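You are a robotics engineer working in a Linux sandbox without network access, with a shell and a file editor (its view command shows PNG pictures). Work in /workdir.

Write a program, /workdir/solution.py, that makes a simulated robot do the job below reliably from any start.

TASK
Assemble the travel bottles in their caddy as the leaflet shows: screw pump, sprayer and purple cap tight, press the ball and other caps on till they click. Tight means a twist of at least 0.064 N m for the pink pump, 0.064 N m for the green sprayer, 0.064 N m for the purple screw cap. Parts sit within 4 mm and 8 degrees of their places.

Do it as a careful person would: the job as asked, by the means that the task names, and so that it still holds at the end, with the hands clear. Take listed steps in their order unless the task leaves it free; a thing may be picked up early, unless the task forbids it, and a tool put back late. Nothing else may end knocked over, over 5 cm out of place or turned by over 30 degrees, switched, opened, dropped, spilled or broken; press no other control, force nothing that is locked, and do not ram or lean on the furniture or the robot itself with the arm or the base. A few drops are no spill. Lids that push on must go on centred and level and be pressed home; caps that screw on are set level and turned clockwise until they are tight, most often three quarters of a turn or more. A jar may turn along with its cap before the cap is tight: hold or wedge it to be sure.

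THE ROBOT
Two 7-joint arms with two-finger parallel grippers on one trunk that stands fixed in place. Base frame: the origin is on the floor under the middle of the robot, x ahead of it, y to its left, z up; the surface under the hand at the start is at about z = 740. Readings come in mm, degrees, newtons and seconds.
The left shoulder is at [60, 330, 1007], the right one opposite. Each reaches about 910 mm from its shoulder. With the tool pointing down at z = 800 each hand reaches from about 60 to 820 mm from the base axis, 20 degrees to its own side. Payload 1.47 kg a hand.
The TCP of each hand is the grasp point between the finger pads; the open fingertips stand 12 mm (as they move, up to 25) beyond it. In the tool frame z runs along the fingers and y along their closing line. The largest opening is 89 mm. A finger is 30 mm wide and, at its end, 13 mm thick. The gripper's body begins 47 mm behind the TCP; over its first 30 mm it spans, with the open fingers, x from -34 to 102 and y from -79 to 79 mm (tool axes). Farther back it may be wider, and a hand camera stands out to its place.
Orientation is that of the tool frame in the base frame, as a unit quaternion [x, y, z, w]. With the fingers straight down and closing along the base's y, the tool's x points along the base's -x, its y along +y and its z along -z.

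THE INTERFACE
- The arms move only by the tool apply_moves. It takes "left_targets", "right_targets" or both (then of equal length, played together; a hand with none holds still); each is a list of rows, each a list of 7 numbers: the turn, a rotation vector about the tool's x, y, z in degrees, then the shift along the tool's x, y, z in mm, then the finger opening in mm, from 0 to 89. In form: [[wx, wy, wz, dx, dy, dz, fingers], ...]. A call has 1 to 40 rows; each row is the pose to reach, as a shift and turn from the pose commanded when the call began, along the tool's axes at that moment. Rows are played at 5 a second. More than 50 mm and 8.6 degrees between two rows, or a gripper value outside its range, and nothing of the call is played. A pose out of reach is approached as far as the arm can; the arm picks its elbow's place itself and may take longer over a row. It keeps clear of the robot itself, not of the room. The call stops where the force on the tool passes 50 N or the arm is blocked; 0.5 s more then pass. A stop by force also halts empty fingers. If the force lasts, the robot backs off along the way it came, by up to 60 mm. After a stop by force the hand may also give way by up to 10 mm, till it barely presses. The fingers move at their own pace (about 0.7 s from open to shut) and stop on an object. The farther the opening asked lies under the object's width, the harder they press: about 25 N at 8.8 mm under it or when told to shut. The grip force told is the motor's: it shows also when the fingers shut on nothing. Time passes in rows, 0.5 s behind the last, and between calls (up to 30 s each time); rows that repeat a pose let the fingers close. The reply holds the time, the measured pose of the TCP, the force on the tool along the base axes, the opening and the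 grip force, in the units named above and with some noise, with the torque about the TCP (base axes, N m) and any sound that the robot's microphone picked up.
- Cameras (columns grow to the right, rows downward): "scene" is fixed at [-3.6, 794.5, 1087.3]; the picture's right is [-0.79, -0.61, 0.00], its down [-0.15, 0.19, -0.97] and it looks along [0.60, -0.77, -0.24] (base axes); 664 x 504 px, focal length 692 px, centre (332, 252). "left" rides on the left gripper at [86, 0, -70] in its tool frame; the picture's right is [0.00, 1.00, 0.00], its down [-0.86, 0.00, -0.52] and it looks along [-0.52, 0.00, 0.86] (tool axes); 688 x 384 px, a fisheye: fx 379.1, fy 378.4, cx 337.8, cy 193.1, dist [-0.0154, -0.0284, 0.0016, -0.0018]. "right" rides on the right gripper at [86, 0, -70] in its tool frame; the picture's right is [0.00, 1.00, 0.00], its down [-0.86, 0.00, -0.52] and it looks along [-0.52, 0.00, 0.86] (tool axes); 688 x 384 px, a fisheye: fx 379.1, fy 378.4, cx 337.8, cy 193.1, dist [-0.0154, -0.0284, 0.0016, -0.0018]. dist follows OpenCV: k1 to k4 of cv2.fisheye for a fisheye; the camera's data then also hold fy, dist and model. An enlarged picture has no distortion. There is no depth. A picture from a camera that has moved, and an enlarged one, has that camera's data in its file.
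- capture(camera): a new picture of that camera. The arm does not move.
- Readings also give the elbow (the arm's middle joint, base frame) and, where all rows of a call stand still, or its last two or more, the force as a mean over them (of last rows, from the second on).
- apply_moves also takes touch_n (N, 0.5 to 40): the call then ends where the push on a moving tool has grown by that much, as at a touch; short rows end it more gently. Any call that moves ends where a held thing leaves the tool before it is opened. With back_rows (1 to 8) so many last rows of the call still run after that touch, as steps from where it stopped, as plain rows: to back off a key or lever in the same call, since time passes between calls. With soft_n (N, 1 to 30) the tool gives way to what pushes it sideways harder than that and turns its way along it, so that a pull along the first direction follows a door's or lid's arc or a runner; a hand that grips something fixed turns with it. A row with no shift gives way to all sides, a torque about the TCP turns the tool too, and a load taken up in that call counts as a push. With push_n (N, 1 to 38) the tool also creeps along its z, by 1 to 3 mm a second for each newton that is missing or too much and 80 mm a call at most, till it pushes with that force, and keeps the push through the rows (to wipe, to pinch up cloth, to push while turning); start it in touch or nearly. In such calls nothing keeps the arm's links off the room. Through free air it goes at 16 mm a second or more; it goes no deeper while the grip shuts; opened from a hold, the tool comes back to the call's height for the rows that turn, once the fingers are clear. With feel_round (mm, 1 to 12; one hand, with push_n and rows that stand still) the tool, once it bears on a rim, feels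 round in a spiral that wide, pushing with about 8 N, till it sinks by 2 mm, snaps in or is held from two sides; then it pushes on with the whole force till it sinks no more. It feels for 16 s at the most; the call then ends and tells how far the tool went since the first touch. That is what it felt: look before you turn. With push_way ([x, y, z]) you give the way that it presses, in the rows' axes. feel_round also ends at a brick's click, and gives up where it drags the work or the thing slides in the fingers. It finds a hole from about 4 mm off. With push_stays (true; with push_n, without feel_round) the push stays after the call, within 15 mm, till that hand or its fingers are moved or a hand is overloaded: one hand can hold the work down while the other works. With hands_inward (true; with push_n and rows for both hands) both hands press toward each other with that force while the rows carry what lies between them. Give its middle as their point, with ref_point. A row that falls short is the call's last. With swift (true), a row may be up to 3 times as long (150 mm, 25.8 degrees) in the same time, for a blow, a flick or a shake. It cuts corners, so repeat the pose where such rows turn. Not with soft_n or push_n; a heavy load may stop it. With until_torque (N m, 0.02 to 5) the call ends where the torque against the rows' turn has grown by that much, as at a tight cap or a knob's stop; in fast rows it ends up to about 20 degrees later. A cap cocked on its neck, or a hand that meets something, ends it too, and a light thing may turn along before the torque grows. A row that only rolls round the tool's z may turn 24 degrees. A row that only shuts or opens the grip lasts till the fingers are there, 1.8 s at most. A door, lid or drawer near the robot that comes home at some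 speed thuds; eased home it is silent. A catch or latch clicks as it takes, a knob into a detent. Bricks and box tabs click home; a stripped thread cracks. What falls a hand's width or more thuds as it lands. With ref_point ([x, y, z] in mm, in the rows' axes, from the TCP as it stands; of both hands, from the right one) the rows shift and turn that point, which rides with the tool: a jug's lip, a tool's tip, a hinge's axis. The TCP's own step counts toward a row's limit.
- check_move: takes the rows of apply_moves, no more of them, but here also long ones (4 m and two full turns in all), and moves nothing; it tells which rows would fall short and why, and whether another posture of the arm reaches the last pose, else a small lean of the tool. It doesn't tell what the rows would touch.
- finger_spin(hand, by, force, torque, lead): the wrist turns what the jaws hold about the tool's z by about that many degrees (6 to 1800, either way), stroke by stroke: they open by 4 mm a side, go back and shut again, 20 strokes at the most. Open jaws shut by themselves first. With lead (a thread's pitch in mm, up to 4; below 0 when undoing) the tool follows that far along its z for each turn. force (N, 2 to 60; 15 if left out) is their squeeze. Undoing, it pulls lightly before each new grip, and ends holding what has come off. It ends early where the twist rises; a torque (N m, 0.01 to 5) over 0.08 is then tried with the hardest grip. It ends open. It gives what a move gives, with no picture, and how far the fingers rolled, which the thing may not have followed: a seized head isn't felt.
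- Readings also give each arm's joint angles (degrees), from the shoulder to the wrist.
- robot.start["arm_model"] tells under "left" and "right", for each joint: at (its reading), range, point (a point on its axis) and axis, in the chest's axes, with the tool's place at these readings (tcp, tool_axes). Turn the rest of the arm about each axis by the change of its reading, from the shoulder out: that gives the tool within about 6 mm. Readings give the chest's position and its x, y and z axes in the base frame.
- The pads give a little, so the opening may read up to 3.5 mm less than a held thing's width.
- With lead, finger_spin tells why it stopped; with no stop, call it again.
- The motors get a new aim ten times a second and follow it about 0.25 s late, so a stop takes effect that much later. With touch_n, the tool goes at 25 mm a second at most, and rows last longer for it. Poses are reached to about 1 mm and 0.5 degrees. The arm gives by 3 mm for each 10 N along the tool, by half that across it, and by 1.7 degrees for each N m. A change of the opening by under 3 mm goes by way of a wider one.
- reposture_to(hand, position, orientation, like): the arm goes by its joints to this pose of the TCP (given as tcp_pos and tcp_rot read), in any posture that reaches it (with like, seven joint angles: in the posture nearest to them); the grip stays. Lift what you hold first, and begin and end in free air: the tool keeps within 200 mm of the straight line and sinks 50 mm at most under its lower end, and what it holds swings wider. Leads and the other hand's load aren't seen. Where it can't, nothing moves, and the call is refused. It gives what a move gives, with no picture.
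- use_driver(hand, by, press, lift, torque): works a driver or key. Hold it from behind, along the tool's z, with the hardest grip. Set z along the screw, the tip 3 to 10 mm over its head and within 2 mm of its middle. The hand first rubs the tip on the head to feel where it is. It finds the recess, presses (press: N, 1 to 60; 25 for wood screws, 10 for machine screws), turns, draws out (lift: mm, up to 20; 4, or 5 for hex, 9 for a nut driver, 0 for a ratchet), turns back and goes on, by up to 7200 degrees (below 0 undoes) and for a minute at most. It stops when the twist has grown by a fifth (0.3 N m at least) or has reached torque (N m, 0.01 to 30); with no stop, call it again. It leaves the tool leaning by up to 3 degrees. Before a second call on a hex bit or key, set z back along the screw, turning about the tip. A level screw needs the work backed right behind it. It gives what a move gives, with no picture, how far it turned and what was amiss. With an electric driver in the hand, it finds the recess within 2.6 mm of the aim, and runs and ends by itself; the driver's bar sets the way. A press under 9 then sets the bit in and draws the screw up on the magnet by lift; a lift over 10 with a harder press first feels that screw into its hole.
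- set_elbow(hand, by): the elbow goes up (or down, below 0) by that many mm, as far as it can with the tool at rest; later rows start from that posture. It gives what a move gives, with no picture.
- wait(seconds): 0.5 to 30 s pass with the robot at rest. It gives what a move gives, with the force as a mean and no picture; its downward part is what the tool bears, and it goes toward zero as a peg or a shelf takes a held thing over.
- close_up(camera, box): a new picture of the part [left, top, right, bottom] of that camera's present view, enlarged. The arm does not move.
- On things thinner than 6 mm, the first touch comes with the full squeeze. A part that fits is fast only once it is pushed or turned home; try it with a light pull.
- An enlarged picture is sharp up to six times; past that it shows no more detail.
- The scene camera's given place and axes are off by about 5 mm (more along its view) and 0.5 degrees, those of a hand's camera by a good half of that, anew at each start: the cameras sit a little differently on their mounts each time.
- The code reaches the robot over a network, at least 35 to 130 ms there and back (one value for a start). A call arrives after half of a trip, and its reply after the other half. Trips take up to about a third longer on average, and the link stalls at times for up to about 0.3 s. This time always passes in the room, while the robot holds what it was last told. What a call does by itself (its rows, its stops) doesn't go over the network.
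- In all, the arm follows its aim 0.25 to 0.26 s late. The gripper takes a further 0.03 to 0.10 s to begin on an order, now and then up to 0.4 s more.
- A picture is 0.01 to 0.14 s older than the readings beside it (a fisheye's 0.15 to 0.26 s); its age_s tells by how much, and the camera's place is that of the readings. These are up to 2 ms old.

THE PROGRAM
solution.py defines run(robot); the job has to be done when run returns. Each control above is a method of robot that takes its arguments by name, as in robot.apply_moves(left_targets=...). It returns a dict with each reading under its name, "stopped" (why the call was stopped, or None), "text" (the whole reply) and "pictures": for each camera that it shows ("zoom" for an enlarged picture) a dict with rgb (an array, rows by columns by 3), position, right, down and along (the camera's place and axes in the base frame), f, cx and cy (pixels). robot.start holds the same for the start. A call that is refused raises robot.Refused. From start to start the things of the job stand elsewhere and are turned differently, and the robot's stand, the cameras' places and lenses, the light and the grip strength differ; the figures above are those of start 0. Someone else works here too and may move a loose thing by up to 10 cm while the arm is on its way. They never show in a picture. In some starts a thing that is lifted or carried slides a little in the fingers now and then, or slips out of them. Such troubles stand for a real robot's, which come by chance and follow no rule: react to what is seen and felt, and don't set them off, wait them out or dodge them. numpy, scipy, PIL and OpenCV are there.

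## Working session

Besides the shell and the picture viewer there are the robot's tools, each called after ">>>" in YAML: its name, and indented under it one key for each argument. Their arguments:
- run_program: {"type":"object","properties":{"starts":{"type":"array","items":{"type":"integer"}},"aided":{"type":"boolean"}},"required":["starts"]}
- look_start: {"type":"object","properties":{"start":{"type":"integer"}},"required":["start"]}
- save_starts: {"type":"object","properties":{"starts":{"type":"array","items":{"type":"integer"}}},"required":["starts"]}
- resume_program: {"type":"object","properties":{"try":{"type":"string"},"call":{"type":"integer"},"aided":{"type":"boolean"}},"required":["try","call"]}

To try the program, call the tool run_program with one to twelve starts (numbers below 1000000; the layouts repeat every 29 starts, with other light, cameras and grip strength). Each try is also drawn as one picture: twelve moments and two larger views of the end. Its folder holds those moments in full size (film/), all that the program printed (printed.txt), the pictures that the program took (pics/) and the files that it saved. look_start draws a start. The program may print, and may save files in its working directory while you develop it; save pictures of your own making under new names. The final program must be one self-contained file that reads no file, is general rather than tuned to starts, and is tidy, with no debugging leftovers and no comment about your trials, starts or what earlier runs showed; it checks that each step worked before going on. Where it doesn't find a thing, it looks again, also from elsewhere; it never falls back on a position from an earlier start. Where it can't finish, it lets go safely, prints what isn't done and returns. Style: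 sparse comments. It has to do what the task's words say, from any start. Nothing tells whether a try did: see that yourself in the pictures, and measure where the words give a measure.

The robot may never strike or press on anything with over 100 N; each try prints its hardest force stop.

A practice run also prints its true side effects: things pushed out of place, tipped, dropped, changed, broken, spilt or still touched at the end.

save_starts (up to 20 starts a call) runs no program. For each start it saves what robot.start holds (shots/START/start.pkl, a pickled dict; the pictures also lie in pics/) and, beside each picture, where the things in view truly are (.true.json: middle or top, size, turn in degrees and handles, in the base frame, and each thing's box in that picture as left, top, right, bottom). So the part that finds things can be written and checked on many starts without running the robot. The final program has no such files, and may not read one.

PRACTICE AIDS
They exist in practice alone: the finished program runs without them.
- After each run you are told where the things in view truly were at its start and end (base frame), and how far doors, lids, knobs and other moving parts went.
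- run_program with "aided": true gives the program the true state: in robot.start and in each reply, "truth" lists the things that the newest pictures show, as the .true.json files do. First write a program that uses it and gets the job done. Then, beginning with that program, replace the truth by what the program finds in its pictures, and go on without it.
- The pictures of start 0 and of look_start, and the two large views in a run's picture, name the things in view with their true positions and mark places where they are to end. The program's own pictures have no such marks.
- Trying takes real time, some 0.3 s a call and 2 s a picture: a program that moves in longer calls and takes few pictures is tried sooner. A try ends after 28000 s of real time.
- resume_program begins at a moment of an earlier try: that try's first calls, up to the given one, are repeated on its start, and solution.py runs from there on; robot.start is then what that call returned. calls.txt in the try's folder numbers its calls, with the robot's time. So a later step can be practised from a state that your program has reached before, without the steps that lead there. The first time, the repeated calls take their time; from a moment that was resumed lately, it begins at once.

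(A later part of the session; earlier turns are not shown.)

```bash
cd /workdir/dev; cat p5_scene.py p6_plan.py
```

```text
def votes(views, colour, points):
    """The share of the views that see a colour at each point."""
    seen = [view.clear(points) for view in views]
    return sum(view.share(colour, points) * s for view, s in zip(views, seen)) / (sum(seen) + 0.5)


def best_views(views, point, others, count=5):
    usable = [v for v in views if v.clear(point + lattice(20, 20)).mean() > 0.7
              and not any(t.hides(v.eye, point[None] + 8 * UP)[0] for t in others)]
    return sorted(usable, key=lambda v: v.pixel_size(point))[:count]


def yawed(angles):
    return turn(np.multiply.outer(np.asarray(angles, float), UP))


def tipped(tilt, step, span=360.0):
    return [upright(np.cos(np.radians(tilt)) * UP + np.sin(np.radians(tilt)) * h)
            for h in heading(np.arange(0.0, span, step))]


FLAT = dict(shift=(20.0, 20.0, 0.01), twist=(0.01, 0.01, 10.0))


class Scene:
    """Where everything is; a thing that is in a hand or not yet found has no place."""

    def __init__(self):
        self.board, self.rack, self.caddy = make_board(), make_rack(), make_caddy()
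        self.leaflet, self.basket, self.shirt = make_leaflet(), make_basket(), make_shirt()
        self.steps = make_steps()
        self.parts = sum(self.steps, [])
        self.mounted = []

    @property
    def table(self):
        return self.board.p[2] - 8.0

    @property
    def wall(self):
        """The y of the wall and window beyond the table's left end."""
        return 550.0 if self.board.p is None else self.board.p[1] + 650.0

    def furniture(self):
        return [t for t in (self.leaflet, self.basket, self.shirt, self.rack) if t.p is not None]

    def things(self, *without):
        names = [t.name for t in without]
        return [t for t in (*self.furniture(), self.caddy, *self.parts) if t.p is not None and t.name not in names]

    def loose(self):
        return [part for part in self.parts if part not in self.mounted]

    def stack(self, cup):
        return [part for part in self.mounted if part.cup == cup]

    def foot(self, cup):
        stack = self.stack(cup)
        return stack[0].p if stack else self.caddy.point([CUPS[cup], 0.0, 4.0])

    def seat(self, part):
        return part.at(self.foot(part.cup) + part.rest * UP, np.eye(3))

    def headroom(self, part):
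        """How far over its seat a part is clear of what it goes on."""
        below = max(t.point(t.corners)[:, 2].max() for t in (self.caddy, *self.stack(part.cup)))
        return max(35.0, below + 16.0 - self.seat(part).p[2] - part.corners[:, 2].min())

    def inset(self, points):
        """How far points lie inside the board's edge."""
        x, y, _ = np.moveaxis(abs(self.board.local(points)), -1, 0)
        return np.minimum(280.0 - x, 140.0 - y)

    def floor(self, points):
        return self.table + 8.0 * (self.inset(points) > -1.0)

    def room(self, points, p, R, things, far=16.0):
        """For each tool pose, how near the points that ride with the tool come to anything."""
        if not len(p):
            return np.zeros(0)
        world = (p[:, None] + points @ R.swapaxes(1, 2)).astype(np.float32)
        low, high = world.min((0, 1)) - far, world.max((0, 1)) + far
        gaps = np.minimum(2.0 * (world[..., 2] - self.floor(world)) - 1.5, far)
        for thing in things:
            if (thing.centre + thing.size > low).all() and (thing.centre - thing.size < high).all():
                gaps = np.minimum(gaps, thing.gap(world, far))
        return gaps.min(1)

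    def field(self, step, height):
        """A grid over the board and its surroundings."""
        return self.board.point(np.stack(np.broadcast_arrays(*np.ogrid[-420:420:step, -260:290:step], height), -1))

    def find_board(self, views):
        grid = np.stack(np.broadcast_arrays(*np.ogrid[150:900:5, -550:600:5], TABLE + 8.0), -1)
        felt = ndimage.binary_opening(votes(views, 'felt', grid) > 0.4, iterations=2)
        labels, count = ndimage.label(ndimage.binary_dilation(felt, iterations=4))
        if not count:
            raise Trouble('the board is not in sight')
        spots = grid[felt & (labels == np.bincount(labels[felt]).argmax())][:, :2]
        centre, (a, b), slant = cv2.minAreaRect(spots.astype(np.float32))
        yaw = (slant if a > b else slant + 90.0) % 180.0 - 180.0
        self.board.p, self.board.R = np.array([*centre, TABLE + 8.0]), yawed(yaw)
        fit(self.board, views, (30, 15, 8, 4), **FLAT)

    def find_furniture(self, views):
        fit(self.board, views, (8, 4), **FLAT)
        for thing, offset, yaw in ((self.leaflet, (235, 20, -8), 0), (self.basket, (90, 475, -8), 0),
                                   (self.shirt, (40, -495, -8), 0)):
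            thing.p, thing.R = self.board.p + offset, yawed(yaw)
            found = sweep(thing, views, yawed(np.arange(-20, 21, 5)), lattice(80, 10), 8.0)
            fit(found, views, (12, 8, 4), **FLAT)
            thing.p, thing.R = found.p, found.R
        self.rack.p, self.rack.R = self.board.point([160, 85, 0]), self.board.R

    def find_rack(self, views):
        near, tried = best_views(views, self.rack.centre, []), []
        for span, step, slant in ((24, 4, 8), (104, 8, 32)):
            found = sweep(self.rack, near, yawed(np.arange(-slant, slant + 1, step)) @ self.rack.R, lattice(span, step), 3.0)
            tried.append((fit(found, near, (5, 3, 2), **FLAT), found))
            if tried[0][0] > 0.35:
                break
        found = max(tried, key=lambda pair: pair[0])[1]
        self.rack.p, self.rack.R = found.p, found.R

    def outside(self, points, things, margin):
        return np.min([t.gap(points, margin + 1) for t in things], 0) > margin

    def find_caddy(self, views):
        grid = self.field(4, 9.0)
        free = self.outside(grid - 7 * UP, self.furniture(), 0.0)
        probes = [(x, y, 'white') for x in (-86, -30, 30, 86) for y in (-21, 21)]
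        probes += [(x + dx, -25, colour) for colour, x in CUPS.items() for dx in (-7, 7)]
        maps = {c: ndimage.maximum_filter(votes(views, c, grid) * free, 2) for c in ('white', *CUPS)}
        turns = yawed(np.arange(0, 360, 4))
        scores = np.array([sum(np.roll(maps[c], -np.round((R @ [x, y, 0])[:2] / 4).astype(int), (0, 1))
                               for x, y, c in probes) for R in turns])
        k, *cell = np.unravel_index(scores.argmax(), scores.shape)
        self.shift_caddy(grid[tuple(cell)] - 9 * UP, self.board.R @ turns[k])
        near = best_views(views, self.caddy.centre, self.furniture(), 6)
        whole = joined([self.caddy, *self.mounted])
        whole = sweep(whole, near, yawed([-3, 0, 3]) @ whole.R, lattice(8, 2), 1.5)
        self.shift_caddy(whole.p, whole.R)
        self.check_caddy(near)
        for bottle in self.steps[0]:
            if self.stack(bottle.cup) == [bottle] and likeness(bottle, near, self.things(bottle), 2.0) < 0.2:
                self.mounted.remove(bottle)

    def shift_caddy(self, p, R):
        for part in self.mounted:
            part.p = p + R @ self.caddy.local(part.p)
        self.caddy.p, self.caddy.R = p, R

    def check_caddy(self, views, cup=None, doubtful=()):
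        """Fits the caddy with all that it holds, then the bottle in one cup."""
        carried = [part for part in self.mounted if part not in doubtful]
        whole = joined([self.caddy, *carried])
        if fit(whole, views, others=[*doubtful, *self.things(self.caddy, *self.mounted)], **FLAT) < 0.25:
            raise Trouble('the caddy is not where it was')
        self.shift_caddy(whole.p, whole.R)
        parts = [part for part in carried if part.cup == cup]
        if parts:
            stack = joined(parts)
            if fit(stack, views, (2.5, 1.5, 1), (2, 2, 0.01), 0.01, [*doubtful, *self.things(*parts)]) < 0.25:
                raise Trouble(f'the {parts[0].name} is not in its cup')
            shift = stack.p - parts[0].p
            for part in self.stack(cup):
                part.p = part.p + shift

    def sits(self, part, foot):
        offset = part.p - foot
        return np.hypot(*offset[:2]) < 4 and angle(part.axis, UP) < 8 and part.home - 4 < offset[2] < part.rest + 3.5

    def check_mounted(self, views, part):
        """Fits a part that has been put on; returns how high it sits over the cup's floor."""
        self.check_caddy(views, part.cup, [part])
        foot = self.caddy.point([CUPS[part.cup], 0.0, 4.0]) if part.kind == 'bottle' else self.foot(part.cup)
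        twin = part.at(part.p, np.eye(3))
        if fit(twin, views, (7, 5, 3, 1.5), (0.3, 0.3, 8), 2, self.things(part)) < 0.2 or not self.sits(twin, foot):
            if not part.engaged:
                self.mounted.remove(part)
            raise Trouble(f'the {part.name} does not sit right')
        if part.kind != 'bottle':
            part.p = np.array([*foot[:2], twin.p[2]])
        return twin.p[2] - foot[2]

    def in_holder(self, part):
        return part.kind == 'ball' and np.linalg.norm(part.p - self.rack.point(HOLDER)) < 6

    def support(self, part):
        """The height that the fingers must stay over when they hold the part."""
        floor = self.floor(part.centre)
        return part.p[2] + 7.0 if part.kind == 'ball' and part.p[2] > floor + 9 and part.axis[2] > 0.9 else floor

    def check_loose(self, views, part):
        """Fits a part that stands or lies about; one view only tells how it has moved over the table."""
        others, expected = self.things(part), part.centre
        if self.in_holder(part):
            whole = joined([self.rack, part])
            fit(whole, views, (4, 2.5, 1.5), (3, 3, 0.01), (0.01, 0.01, 0.3), self.things(part, self.rack))
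            part.p = whole.point(HOLDER)
            there = likeness(part, views) > 0.2
        elif len(views) == 1:
            there = fit(part, views, (4, 2.5, 1.5), (4, 4, 0.01), (0.01, 0.01, 3), others) > 0.25
        else:
            there = fit(part, views, others=others) > 0.3
            self.settle(views, part)
        if not there:
            part.missed.append(expected)
            raise Trouble(f'the {part.name} is not where it was')

    def settle(self, views, part):
        """Tells a cap's open end from its top, and sets a part square on the surface if the views allow it."""
        if part.kind == 'cap':
            ends = part.point([[0.0, 0.0, 0.0], [0.0, 0.0, part.corners[:, 2].max()]])
            doubt = 1.2 if part.axis[2] > 0.7 else 0.5 * part.handled
            if self.hollow(views, part, ends[1], part.axis) - self.hollow(views, part, ends[0], -part.axis) > doubt:
                part.p, part.R = ends[1], upright(-part.axis)
        lying = part.kind == 'cap' and abs(part.axis[2]) < 0.4
        if part.kind != 'pump' and (lying or part.axis[2] > 0.9):
            R = upright(part.axis * [1, 1, 0] if lying else UP)
            twin = part.at(part.centre - R @ part.middle, R)
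            twin.p[2] = self.floor(twin.centre) + lying * part.radius
            others, sunk = self.things(part), abs(twin.centre[2] - part.centre[2])
            score = fit(twin, views, (2.5, 1.5), (5, 5, 0.3), (0.01, 0.01, 10), others)
            if sunk < 4 and (angle(twin.axis, part.axis) < 6 or score > 0.9 * likeness(part, views, others)):
                part.p, part.R = twin.p, twin.R

    def hollow(self, views, part, end, normal):
        """Evidence from enlarged views that an end of a cap is open: its top shows as a plain disc, or glares."""
        grid = lattice(13, 0.25).reshape(105, 105, 3)
        points, evidence = end + grid @ part.R.T, 0.0
        probes = points[20:-20:8, 20:-20:8].reshape(-1, 3)
        for view in views:
            hidden = np.any([~view.clear(probes), *(t.hides(view.eye, probes) for t in self.things(part))], 0)
            if view.dist is None and unit(view.eye - end) @ normal > 0.3 and hidden.mean() < 0.15:
                patch = np.dstack([view.sample(channel, points) for channel in cv2.split(view.logs())])
                slopes = np.array(np.gradient(cv2.GaussianBlur(patch, (0, 0), 1.4)[::2, ::2], 0.5, axis=(0, 1)))
                slope = np.sqrt((slopes ** 2).sum((0, 3)))
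                least = min(np.percentile(slope[np.linalg.norm(grid[::2, ::2] - shift, axis=-1) < 10], 80)
                            for shift in lattice(2.5, 0.5))
                glare = np.mean(patch.min(-1)[np.linalg.norm(grid, axis=-1) < 9] > np.log(190.0))
                evidence += -1.0 if glare > 0.12 else np.clip((least - 0.145) / 0.04, -1, 1)
        return evidence

    def spots(self, views, colour):
        """Places where the views agree on a colour, outside all that is known."""
        grid = np.array([self.field(5, height) for height in ((2.0, 10.0) if colour == 'white' else (4.0, 15.0, 40.0))])
        agreed = votes(views, colour, grid) * self.outside(grid, self.things(), 2.0)
        if colour == 'white':  # much else is white: only a small blob counts
            agreed *= self.outside(grid[0], self.things(), 3.0)
            agreed -= ndimage.percentile_filter(agreed, 75, (1, 9, 9))
        agreed = ndimage.gaussian_filter(agreed, (0, 1, 1)).max(0)
        agreed *= (agreed == ndimage.maximum_filter(agreed, 3)) & self.outside(grid[1], self.furniture(), 5.0)
        spots = []
        while agreed.max() > 0.3 and len(spots) < 6:
            p = grid[0][np.unravel_index(agreed.argmax(), agreed.shape)]
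            agreed[np.linalg.norm(grid[0] - p, axis=-1) < 20] = 0
            spots.append(np.array([*p[:2], self.floor(p)]))
        return spots

    def guesses(self, part, spot, views):
        """The part, fitted to the views in each of the ways it may rest near the spot."""
        radius = part.radius
        ways = {'bottle': [([np.eye(3)], 30.5), (tipped(88, 30), radius + 2), (tipped(45, 45), 36.0)],
                'pump': [(tipped(95, 20), radius), (tipped(120, 20), radius + 4)],
                'cap': [([np.eye(3)], 14.0), (tipped(90, 30), radius)],
                'ball': [([np.eye(3)], 11.0), (tipped(90, 30), radius)]}[part.kind]
        found = []
        for turns, height in ways:
            start = part.at(spot + height * UP - part.middle, np.eye(3))
            twin = sweep(start, views[:4], turns, lattice(radius, radius / 3, (-3.0, 3.0)), 2.5)
            found.append((fit(twin, views, (7, 4, 2.5)), twin))
        return found

    def find_parts(self, views, wanted):
        for part in wanted:
            part.p = None
        for colour in dict.fromkeys(part.colour for part in wanted):
            spots = self.spots(views, colour)
            for part in (part for part in wanted if part.colour == colour):
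                self.find_part(views, part, spots)

    def find_part(self, views, part, spots):
        """Takes the best fit near one of the spots; a place where a close look found nothing counts for less."""
        known, tried = self.things(), []
        for spot in spots if part.kind != 'ball' or part.handled or part.missed else ():
            near = best_views(views, spot + 10 * UP, self.furniture())
            if near and self.outside(spot + 12 * UP, known, -4.0):
                tried += self.guesses(part, spot, near)
        tried = [(score, twin) for score, twin in tried if self.outside(twin.centre, known, 4.0)
                 and twin.point(twin.corners)[:, 2].min() > self.table - 5]
        if part.handled:
            twin = self.seat(part)
            tried.append((fit(twin, best_views(views, twin.centre, []), (7, 4, 2.5), others=known), twin))
        if part.kind == 'ball':
            tried.append((0.3, part.at(self.rack.point(HOLDER), np.eye(3))))
        tried = [(score * 0.6 ** sum(np.linalg.norm(twin.centre - p) < 12 for p in part.missed), twin)
                 for score, twin in tried if score > 0.2]
        if tried:
            twin = max(tried, key=lambda pair: pair[0])[1]
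            part.p, part.R = twin.p, twin.R
            if not self.in_holder(part):
                near = best_views(views, part.centre, self.furniture(), 8)
                fit(part, near, (3, 2, 1.5), others=[*self.mounted])
                self.settle(near, part)

    def shelves(self, part, arms):
        """Ways for a part to come down on the freest spots of the board."""
        grid = self.field(20, 0.0).reshape(-1, 3)
        grid = grid[self.inset(grid) > 40]
        room = np.min([t.gap(grid + 10 * UP, 100.0) for t in self.things(part)], 0)
        score = room - np.max([np.linalg.norm((grid - arm.shoulder)[:, :2], axis=1) for arm in arms], 0).clip(520) / 4
        for spot in part.shelved:
            score[np.linalg.norm(grid - spot, axis=1) < 60] -= 40
        places = []
        for _ in range(3):
            spot = grid[score.argmax()]
            score[np.linalg.norm(grid - spot, axis=1) < 70] = -np.inf
            places += [part.at(spot, np.eye(3))] * (part.kind != 'pump')
            places += [part.at(spot + (part.radius + 4.0) * UP - R @ part.middle, R) for R in tipped(90, 45)]
        return places


def shell(xs, ys, zs, step):
    """Points on the faces of a box."""
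    lines = [np.linspace(a, b, int(np.ceil(abs(b - a) / step)) + 1) for a, b in (xs, ys, zs)]
    grid = np.stack(np.meshgrid(*lines, indexing='ij'), -1)
    inner = np.zeros(grid.shape[:3], bool)
    inner[1:-1, 1:-1, 1:-1] = True
    return grid[~inner]


@functools.cache
def hand_points(opening, closing=0.0):
    """The surface of the closing fingers, the gripper, its camera and the room the wrist may take, in the tool frame."""
    tip, w = fingertip(opening), opening / 2
    wedge = shell((-15, 15), (0, 1), (0, 54), 7.5)
    wedge = np.concatenate([wedge, (wedge * [1, 0.5, 1])[(wedge[:, 1] > 0) & ((abs(wedge[:, 0]) == 15) | (wedge[:, 2] == 0))]])
    x, share, depth = wedge.T
    wedge = np.column_stack([x, w - closing / 2 + share * (13.0 + closing / 2 + 0.41 * depth), tip - depth])
    finger = np.concatenate([wedge, shell((-15, 15), (w + 8, w + 35), (tip - 70, tip - 54), 15),
                             shell((-8, 8), (w + 20, w + 36), (-85, -42), 16)])
    wrist = [r * heading(np.arange(0.0, 360.0, 10.0)) + z * UP
             for z, r in ((-180, 70), (-195, 100), (-205, 125), (-230, 135), (-260, 135), (-290, 135))]
    return np.concatenate([finger, finger * [1, -1, 1], shell((-34, 34), (-50, 50), (-160, -47), 23),
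                           shell((-55, -34), (-30, 30), (-118, -70), 16), shell((45, 102), (-15, 15), (-83, -57), 15), *wrist])


class Holds:
    """Ways for a part to lie between the pads: its place and axes in the tool frame, and a cost."""

    def __init__(self, p, R, cost):
        self.p, self.R, self.cost = np.array(p), np.array(R), np.array(cost)

    @classmethod
    def present(cls, arm):
        return cls([arm.load.p], [arm.load.R], [0.0])

    @classmethod
    def of(cls, part):
        tip, half = fingertip(2 * part.radius), (part.grip[1] - part.grip[0]) / 2
        step = max(2.5, half / 6)
        pad = shell((-15, 15), (part.radius, part.radius), (tip - 39, tip), 4.0)
        found = []
        for slant in SLANTS:
            R = turn([0.0, slant, 0.0]) @ DOWN_TOOL
            across, along = np.mgrid[-4:5, -8:9].reshape(2, -1, 1) * step
            middles = tip * UP + across * R[:, 0] + along * R[:, 2]
            x, _, z = np.moveaxis(middles[:, None] + np.arange(0.5 - half, half)[:, None] * R[:, 2], -1, 0)
            bite = np.minimum(np.minimum(15.0 - abs(x), tip - z), z - tip + 37.0)
            length, bite = (bite > 1).sum(1), bite.max(1)
            origins = middles - R[:, 2] * np.mean(part.grip)
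            fits = (length >= min(11, 1.2 * half)) & (bite >= (4.5 if part.radius > 7 else 2.4))
            fits &= origins[:, 2] + (part.corners @ R[2]).min() > -42
            fits[fits] = part.at(np.zeros(3), R).gap(pad - origins[fits, None], 1.0).min(1, initial=1.0) > -0.5
            costs = 1.5 * (1 - np.minimum(length / min(2 * half, 22), 1)) + np.maximum(9 - bite, 0) / 6
            costs += abs(across[:, 0]) / 12 * abs(np.cos(np.radians(slant))) ** 4 + 0.4 * (slant != 0)
            found += [(p, R, cost) for p, cost in zip(origins[fits], costs[fits])]
        return cls(*zip(*found))


def strain(arm, p, R):
    """A cost for tool poses that lean or come near the arm's limits."""
    lean = angle(R[:, :, 2], -UP)
    stretch, wrist = arm.stretch(p, R), abs(arm.wrist(p, R))
    spare = np.minimum(np.minimum(ARM_REACH - stretch, stretch - 200.0), p[:, 0] - 250.0 * R[:, 0, 2] - 160.0)
    cost = (lean / 45) ** 2 + np.maximum(50 - spare, 0) / 40 + (wrist / 140) ** 4
    return np.where((lean > 60) | (spare < 5) | (wrist > 160), np.inf, cost)


class Stances:
    """The tool poses with which an arm has a part at a given place: one for each hold and each turn about its axis."""

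    def __init__(self, scene, arm, part, holds, things, lift):
        self.scene, self.arm, self.part, self.things, self.lift = scene, arm, part, things, lift
        self.points = hand_points(part.spread, part.spread - 2 * part.radius)
        lying = abs(part.axis[2]) < 0.94
        level = unit(cross(UP, part.axis if lying else heading(arm.outward(part.p))))
        level = unit(level - (level @ part.axis) * part.axis)
        frames = np.column_stack([cross(level, part.axis), level, part.axis]) @ yawed(np.arange(0, 360, 7.5 if lying else 15))
        self.R = frames[None] @ holds.R.swapaxes(1, 2)[:, None]
        self.p = part.p - np.einsum('hsij,hj->hsi', self.R, holds.p)
        self.way = unit(UP - self.R[..., 2:, 1] * self.R[..., 1])
        hull = self.points[ConvexHull(self.points).vertices]
        lowest = self.p[..., 2] + (self.R[..., 2, :] @ hull.T).min(-1)
        open_ = (self.R[..., 2, 2] < -0.5) & (lowest > scene.support(part) + 1.4)
        self.cost = np.full(open_.shape, np.inf)
        if open_.any():
            p, R = self.p[open_], self.R[open_]
            self.cost[open_] = np.maximum(strain(arm, p, R), strain(arm, p + lift * self.way[open_], R))
        self.checked = np.zeros(len(self.cost), bool)

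    def check(self, hold):
        """Adds the cost of tight places on the way in."""
        for offset in (0.0, 0.3, 0.6, 1.0):
            left = np.isfinite(self.cost[hold])
            if self.checked[hold] or not left.any():
                break
            p = self.p[hold, left] + offset * self.lift * self.way[hold, left]
            room = self.scene.room(self.points, p, self.R[hold, left], self.things, 7.0)
            self.cost[hold, left] += np.where(room < 0.0, np.inf, (7.0 - room) / (6.0 if offset else 3.0) + 5.0 * (room < 1.3))
        self.checked[hold] = True

    def pose(self, hold, spin=None):
        k = hold, self.cost[hold].argmin() if spin is None else spin
        return self.p[k], self.R[k], self.way[k] * self.lift

    def reached(self, hold, spin=None):
        """Asks the robot whether it reaches a pose; if not, strikes off all that are like it."""
        p, R, back = self.pose(hold, spin)
        self.arm.job.make_room(self.arm)
        over = self.arm.drawn_in(np.array([*p[:2], max(self.arm.aim_p[2], p[2] + 80)]), R)
        if self.arm.can_follow(self.arm.path([(over, R), (p + back, R), (p, R)])):
            return True
        self.shun(R, np.inf)
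        return False

    def shun(self, R, cost):
        self.cost[alike(self.R, R, 18.0)] += cost


def cheapest(holds, chains, limit=np.inf, confirm=True):
    """The best hold and chain of stances; a chain is all that one arm has to do with one hold."""
    while chains:
        totals = np.array([holds.cost + sum(s.cost.min(1) for s in chain) for chain in chains])
        k, hold = np.unravel_index(totals.argmin(), totals.shape)
        if not totals[k, hold] < limit:
            return None
        unchecked = [s for s in chains[k] if not s.checked[hold]]
        if unchecked:
            unchecked[0].check(hold)
        elif not confirm or all(s.reached(hold) for s in chains[k]):
            return totals[k, hold], hold, chains[k]
    return None
```

```bash
cd /workdir/dev; sed -n 1,340p p7_job.py
```

```text
class Job:
    def __init__(self, robot):
        self.robot, self.reply = robot, robot.start
        self.arms = [Arm(self, 'left'), Arm(self, 'right')]
        self.scene = Scene()
        self.finished, self.setbacks = [], collections.Counter()
        self.current, self.dragged = self.scene.caddy, np.zeros(3)
        self.clicked, self.unsure = False, True

    def call(self, name, **arguments):
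        reply = getattr(self.robot, name)(**arguments)
        if 'left_tcp_pos' in reply:
            self.reply = reply
        self.clicked |= 'snap' in reply['text'] or 'click' in reply['text']
        return reply

    # Getting about

    def follow(self, paths):
        """Runs a path for each of the arms at once, in stages; returns why they were cut short, or None."""
        done, count = 0, max(map(len, paths.values()))
        while done < count:
            end = min(done + min(arm.tuck() for arm in paths), count)
            stage = {arm: (path + path[-1:] * count)[max(done - 1, 0):end] for arm, path in paths.items()}
            reply = self.call('apply_moves', **{f'{arm.side}_targets': arm.rows(poses) for arm, poses in stage.items()})
            cuts = [arm.arrived(poses[-1], reply) for arm, poses in stage.items()]
            if any(cuts):
                return next(filter(None, cuts))
            done = end
        return None

    def together(self, goals):
        self.follow({arm: arm.path([goal]) for arm, goal in zip(self.arms, goals)})

    def parking(self, arm):
        y = min(600.0 * arm.sign, self.scene.wall - 140.0)
        p = np.array([570.0 - 0.45 * abs(y), y, 1060.0])
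        return p, attitude(arm.outward(p))

    def park(self, arm):
        if np.linalg.norm(arm.aim_p - self.parking(arm)[0]) > 20:
            self.route(arm, *self.parking(arm))

    def make_room(self, arm):
        self.park(self.arms[arm is self.arms[0]])
        arm.tuck(1190.0)
        if arm.cramped():
            arm.unwind()

    def travel(self, arm, p, R):
        self.make_room(arm)
        self.route(arm, p, R)

    def route(self, arm, p, R):
        path = self.clear_path(arm, p, R)
        if not path:
            arm.unwind()
            path = self.clear_path(arm, p, R)
        if not path:
            raise Trouble(f'the {arm.side} arm finds no clear way')
        cut = self.follow({arm: path})
        if cut:
            raise Trouble(f'the {arm.side} arm was stopped on its way ({cut})')
        arm.tuck()

    def clear_path(self, arm, p, R):
        """The first way to a pose that is clear; it may be tight only near its ends."""
        scene, points = self.scene, arm.points()
        things, ends = scene.things(), np.array([arm.aim_p, p])
        tight = scene.room(points, ends, np.array([arm.aim_R, R]), things) - 2.0
        ways, refusals = [*self.low_ways(arm, p, R), *self.high_ways(arm, p, R)], 0
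        for k, goals in enumerate(ways):
            if refusals > 2 and k < len(ways) - 5:
                continue
            fine_p, fine_R = (np.array(column) for column in zip(*arm.path(goals, 16.0)))
            need = (tight + 0.1 * np.linalg.norm((fine_p[:, None] - ends)[..., :2], axis=-1)).min(1).clip(max=14.0)
            if all((scene.room(points, fine_p[s], fine_R[s], things) >= need[s]).all() for s in (np.s_[2::5], np.s_[:])):
                if arm.can_follow(arm.path(goals)):
                    return arm.path(goals, 28.0 if arm.load else 48.0)
                refusals += 1
        return None

    def high_ways(self, arm, p, R):
        """Up, across and down; far ways lead over all loose things."""
        ends, axes = np.array([arm.aim_p, p]), np.array([arm.aim_R, R])
        heights = ends[:, 2]
        if np.linalg.norm((p - arm.aim_p)[:2]) > 80:
            heights = np.maximum(heights, self.scene.board.p[2] + 130.0 - (axes[:, 2] @ arm.points().T).min(1))
        for rise, draw in ((0, 0), (40, 0), (40, 80), (100, 40), (160, 140)):
            over = [np.array([*q[:2], max(z, heights.min() + rise)]) for q, z in zip(ends, heights)]
            over = [arm.drawn_in(q, M, draw) if q[2] > end[2] else q for q, M, end in zip(over, axes, ends)]
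            goals = [(over[0], arm.aim_R)] * 2 * int(over[0][2] > ends[0, 2]) + [(over[1], R)]
            yield goals + [(over[1], R), (p, R)] * int(over[1][2] > p[2])

    def low_ways(self, arm, p, R):
        """Ways that keep a load low and off the table's edge till it is beside its goal, the safest first."""
        scene, ways = self.scene, []
        if arm.load is None or not arm.grips(arm.load):
            return ways
        depths = (np.array([arm.aim_R[2], R[2]]) @ arm.points().T).min(1)
        for level, aside in itertools.product((22.0, 52.0, 98.0), [np.zeros(3), *80.0 * heading(np.arange(0.0, 360.0, 30.0))]):
            first, second = scene.board.p[2] + level - depths
            top, via = max(second, p[2]), (p + aside)[:2]
            stops = [np.array(q) for q in ([*via, second], [*via, top], [*p[:2], top], p)]
            goals = [(np.array([*arm.aim_p[:2], first]), arm.aim_R)] * 2 * int(first > arm.aim_p[2] + 3.0)
            goals += [(q, R) for k, q in enumerate(stops) if k == 0 or np.any(q != stops[k - 1]) for _ in range(2)]
            load = np.array([q + M @ arm.load.centre for q, M in arm.path(goals, 28.0)])
            exposed = 1.0 + np.maximum(scene.board.p[0] + 50.0 - load[:, 0], 0) / 60.0
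            exposed *= 1 + within(scene.caddy.local(load), (-110, -45, 0), (110, 45, 500))
            ways.append((exposed @ (load[:, 2] - scene.table), goals))
        return [goals for _, goals in sorted(ways, key=lambda way: way[0])]

    # Looking

    def survey_views(self, shift):
        """Pictures of the board and its surroundings from both hands, high above it."""
        views = []
        for x, y, z, yaw, lean in SURVEY:
            goals = []
            for arm in self.arms:
                R = attitude(yaw * arm.sign, [0.0, -lean, 0.0])
                p = self.scene.board.p * [1, 1, 0] + [x + shift, y * arm.sign, z]
                goals.append((arm.drawn_in(p, R), R))
            self.together(goals)
            views += [arm.look() for arm in self.arms]
        return views

    def first_survey(self, shift):
        self.together([(np.array([300.0 + shift, 170.0 * arm.sign, 1080.0]), attitude(-160.0 * arm.sign)) for arm in self.arms])
        views = [arm.look() for arm in self.arms]
        self.balance(views)
        self.scene.find_board(views)
        views += self.survey_views(shift)
        self.balance(views)
        calibrate(self.arms, views, self.scene.board)
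        self.scene.find_furniture(views)
        self.find_all(views)

    def balance(self, views):
        for arm in self.arms:
            arm.cast = colour_cast([view for view in views if view.arm is arm])
        for view in views:
            view.layers.clear()

    def find_all(self, views):
        self.together([self.parking(arm) for arm in self.arms])
        self.scene.find_rack(views)
        self.scene.find_caddy(views)
        self.finished = [part for part in self.finished if part in self.scene.mounted]
        held = [arm.part for arm in self.arms]
        self.scene.find_parts(views, [part for part in self.scene.loose() if part not in held])
        self.unsure = False

    def survey(self, shift):
        for arm in self.arms:
            self.park(arm)
        self.find_all(self.survey_views(shift))

    def examine(self, arm, thing, points):
        """Two enlarged pictures of a thing from different sides; of a lying cap, one of each end."""
        scene, target = self.scene, points.mean(0)
        outward = arm.outward(target)
        leans = [np.zeros(3), *np.concatenate([lean * heading(outward + np.arange(0.0, 360.0, 45.0)) for lean in (15, 30, 45)])]
        yaws, leans = np.tile(np.arange(-135, 136, 22.5), len(leans)), np.repeat(leans, 13, 0)
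        R = attitude(outward + yaws, leans)
        p = target - 130.0 * R[:, :, 2]
        rays = unit(p + R @ LENS - target)
        cost = strain(arm, p, R)
        free = np.flatnonzero(np.isfinite(cost))
        cost[free[scene.room(arm.points(), p[free], R[free], scene.things()) < 15]] = np.inf
        lying, facing = abs(thing.axis[2]) < 0.7, rays @ thing.axis
        by_ends = lying and getattr(thing, 'kind', '') == 'cap'
        for k in np.flatnonzero(np.isfinite(cost)):
            probes = thing.centre + (lattice(6, 6) @ thing.R.T + 14.0 * np.sign(facing[k]) * thing.axis if by_ends
                                     else lattice(8, 8, (6.0,)))
            cost[k] += 6 * np.any([t.hides(p[k] + R[k] @ LENS, probes) for t in scene.things(thing)], 0).mean()
        sight = cross(rays, thing.axis) if lying else rays
        pairs = abs(yaws[:, None] - yaws) / 200 + np.maximum(35 - angle(sight[:, None], sight), 0) / 4
        if by_ends:
            cost += 8.0 * np.maximum(0.78 - abs(facing), 0)
            pairs = np.where(facing[:, None] * facing < 0, 0.0, 3.0 + pairs)
        views, last = [], None
        for _ in range(6):
            total = cost + (pairs[last] if views else (pairs + cost).min(1) + abs(yaws - arm.wrist_now()) / 200)
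            k = total.argmin()
            if len(views) == 2 or np.isinf(total[k]):
                break
            try:
                self.travel(arm, p[k], R[k])
                views, last = views + [arm.look(points)], k
            except Trouble:
                cost[alike(R, R[k], 25.0)] = np.inf
        if not views:
            raise Trouble(f'no good view of the {thing.name}')
        return views

    # Planning

    def taking(self, arm, part, holds, *without):
        lift = 105.0 if part.kind == 'pump' and part.axis[2] > 0.7 else 55.0
        stances = Stances(self.scene, arm, part, holds, self.scene.things(part, *without), lift)
        for R in part.tried:
            stances.shun(R, 2.0)
        return stances

    def seating(self, arm, part, holds):
        return Stances(self.scene, arm, self.scene.seat(part), holds, self.scene.things(part), self.scene.headroom(part))

    def plan(self, part, limit=COMFORT, confirm=True):
        """The best way to bring a part to its seat with one hold."""
        holds = Holds.of(part)
        chains = [[self.taking(arm, part, holds), self.seating(arm, part, holds)] for arm in self.arms]
        return cheapest(holds, chains, limit, confirm)

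    def best_shelf(self, part, held, holds, firsts, onward):
        """The best place to put a part down at, and the plan for it.

        held: the part as it is gripped. firsts: the stances that come before, for each arm that may do it.
        onward: whether it has to go on to its seat from there."""
        scene, things, own = self.scene, self.scene.things(part), Holds.of(part)
        seats = [self.seating(arm, part, own) for arm in self.arms]
        limit, best = 5 * COMFORT, None
        for place in scene.shelves(part, self.arms):
            rest = 0.0
            if onward:
                rest = cheapest(own, [[Stances(scene, s.arm, place, own, things, 55.0), s] for s in seats], COMFORT, False)
                rest = rest[0] if rest else np.inf
            if rest < limit:
                chains = [[*firsts[arm], Stances(scene, arm, held.at(place.p, place.R), holds, things, 40.0)] for arm in firsts]
                found = cheapest(holds, chains, limit - rest, False)
                if found:
                    limit, best = rest + found[0], (place, found[2])
        return best

    # Taking and putting

    def close_on(self, arm, part, p, R):
        """From over a part, with open fingers: down, and shut."""
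        if arm.steer(p, R, touch_n=4.0) and np.linalg.norm(arm.pose()[0] - p) > 2.0:
            raise Trouble(f'something is in the way to the {part.name}')
        arm.trim(p, 0.9)
        arm.grip(0.0)
        if not arm.grips(part):
            raise Trouble(f'the fingers missed the {part.name}')

    def take(self, part, found):
        _, hold, (stances, *_) = found
        arm, (p, R, back) = stances.arm, stances.pose(hold)
        before = stances.part.at(part.p, part.R)
        part.tried.append(R)
        arm.opening = before.spread
        self.travel(arm, p + back, R)
        self.scene.check_loose([arm.look(part.point(part.corners))], part)
        change = turn(swing(before.axis, part.axis))
        p, R = part.centre + change @ (p - before.centre), change @ R
        arm.steer(p + 0.5 * back, R)
        self.close_on(arm, before, p, R)
        place = part.at(part.p, part.R)
        arm.hold(before.at(part.p, part.R))
        arm.part, part.p, part.handled = part, None, True
        arm.go(arm.aim_p + 6.0 * unit(back))
        if arm.play(self.way_out(arm, back - 30.0 * unit(back)), touch_n=2.5) and arm.grips(before):
            arm.steer(p, touch_n=3.0)
            self.release(arm, place)
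            raise Trouble(f'the {part.name} is caught')
        arm.check_grip()
        part.tried, part.missed = [], []
        return arm

    def way_out(self, arm, back):
        """Lifts what has been gripped: straight, or first sideways where something hangs over it."""
        ways = []
        for side in [np.zeros(3), *40.0 * heading(np.arange(0.0, 360.0, 45.0))]:
            goals = arm.aim_p + [np.zeros(3), side, side + back]
            p = np.concatenate([np.linspace(a, b, 24) for a, b in zip(goals, goals[1:])])
            room = self.scene.room(arm.points(), p, np.tile(arm.aim_R, (len(p), 1, 1)), self.scene.things(), 4.0)
            ways.append((3.0 * min(room.min(), 1.5) + room[24:].mean() - 2.0 * side.any(), goals[2 - side.any():]))
        return arm.path([(p, arm.aim_R) for p in max(ways, key=lambda way: way[0])[1]], 20.0)

    def check_load(self, arm, view):
        """Measures how the part lies in the hand; a large shift is taken to be a slide along the fingers."""
        before, kept, slid, axes = arm.held(), arm.held(), arm.held(), view.R
        score = fit(kept, [view], (2, 1.5, 1), 0.3, (0.2, 0.5, 0.2), axes=axes)
        slid.p = sweep(before, [view], [before.R], np.arange(-4.0, 16.0)[:, None] * axes[:, 2], 1.5).p
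        if fit(slid, [view], (3, 2, 1.5), (0.2, 0.3, 1.0), (0.2, 2.0, 0.2), axes=axes) > max(1.3 * score, 0.4):
            arm.hold(slid)
        elif score > 0.3:
            arm.hold(kept)

    def bring(self, arm, place, lift, *points):
        """Brings the held part over a place; returns a picture of the part and the points."""
        holds = Holds.present(arm)
        stances = Stances(self.scene, arm, arm.load.at(place.p, place.R), holds, self.scene.things(), lift)
        if not cheapest(holds, [[stances]]):
            raise Trouble(f'the {place.name} cannot be put in place as it is held')
        p, R, back = stances.pose(0)
        self.travel(arm, p + back, R)
        view = arm.look(np.concatenate([arm.held().point(place.corners), *points]))
        self.check_load(arm, view)
        return view

    def insert(self, arm, seat):
        """Lowers the held part onto its seat; where it lands on the rim, it tries again close by."""
        part, (p, R) = arm.part, arm.pose()
        R = turn(swing(arm.held().axis, UP)) @ R
        seated = seat.p - R @ arm.load.p
        entry = seated + (part.entry - part.rest + 3.5) * UP
        over = np.array([*seated[:2], p[2]])
        arm.steer(over, R)
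        arm.trim(over, 1.0)
        if arm.steer(entry, touch_n=3.0):
            if arm.pose()[0][2] > entry[2] + 4.0 or not arm.grips(part):
                raise Trouble(f'the {part.name} met something on its way down')
            entry[2] += 3.0
            arm.go(arm.aim_p + 4.0 * UP)
        for offset in [np.zeros(3), *1.8 * heading(np.arange(0.0, 720.0, 144.0)), *3.5 * heading(np.arange(0.0, 1080.0, 108.0))]:
            arm.trim(entry + offset, 0.5)
            arm.push(4.0, 8 + entry[2] - seated[2])
            height = arm.pose()[0][2] - seated[2]
            if not arm.grips(part) or height < part.home - part.rest - 5.0:
                break
            if height < 3.0 + 2.0 * (part.kind == 'bottle'):
                return
            arm.go(arm.aim_p + (entry[2] - arm.pose()[0][2]) * UP)
        raise Trouble(f'the {part.name} did not go in')

    def release(self, arm, placed):
        part = arm.part
        arm.grip(arm.load.spread)
        part.p, part.R = placed.p, placed.R
        arm.part = arm.load = None
        arm.go(arm.aim_p + 50.0 * UP, step=25.0)

    def mouth(self, part):
        return self.scene.foot(part.cup) + lattice(22, 22, (part.entry - 24.0, part.entry))

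    def put_on(self, part, found):
        """Has a close look at the part's seat, then fetches the part and sets it on."""
```

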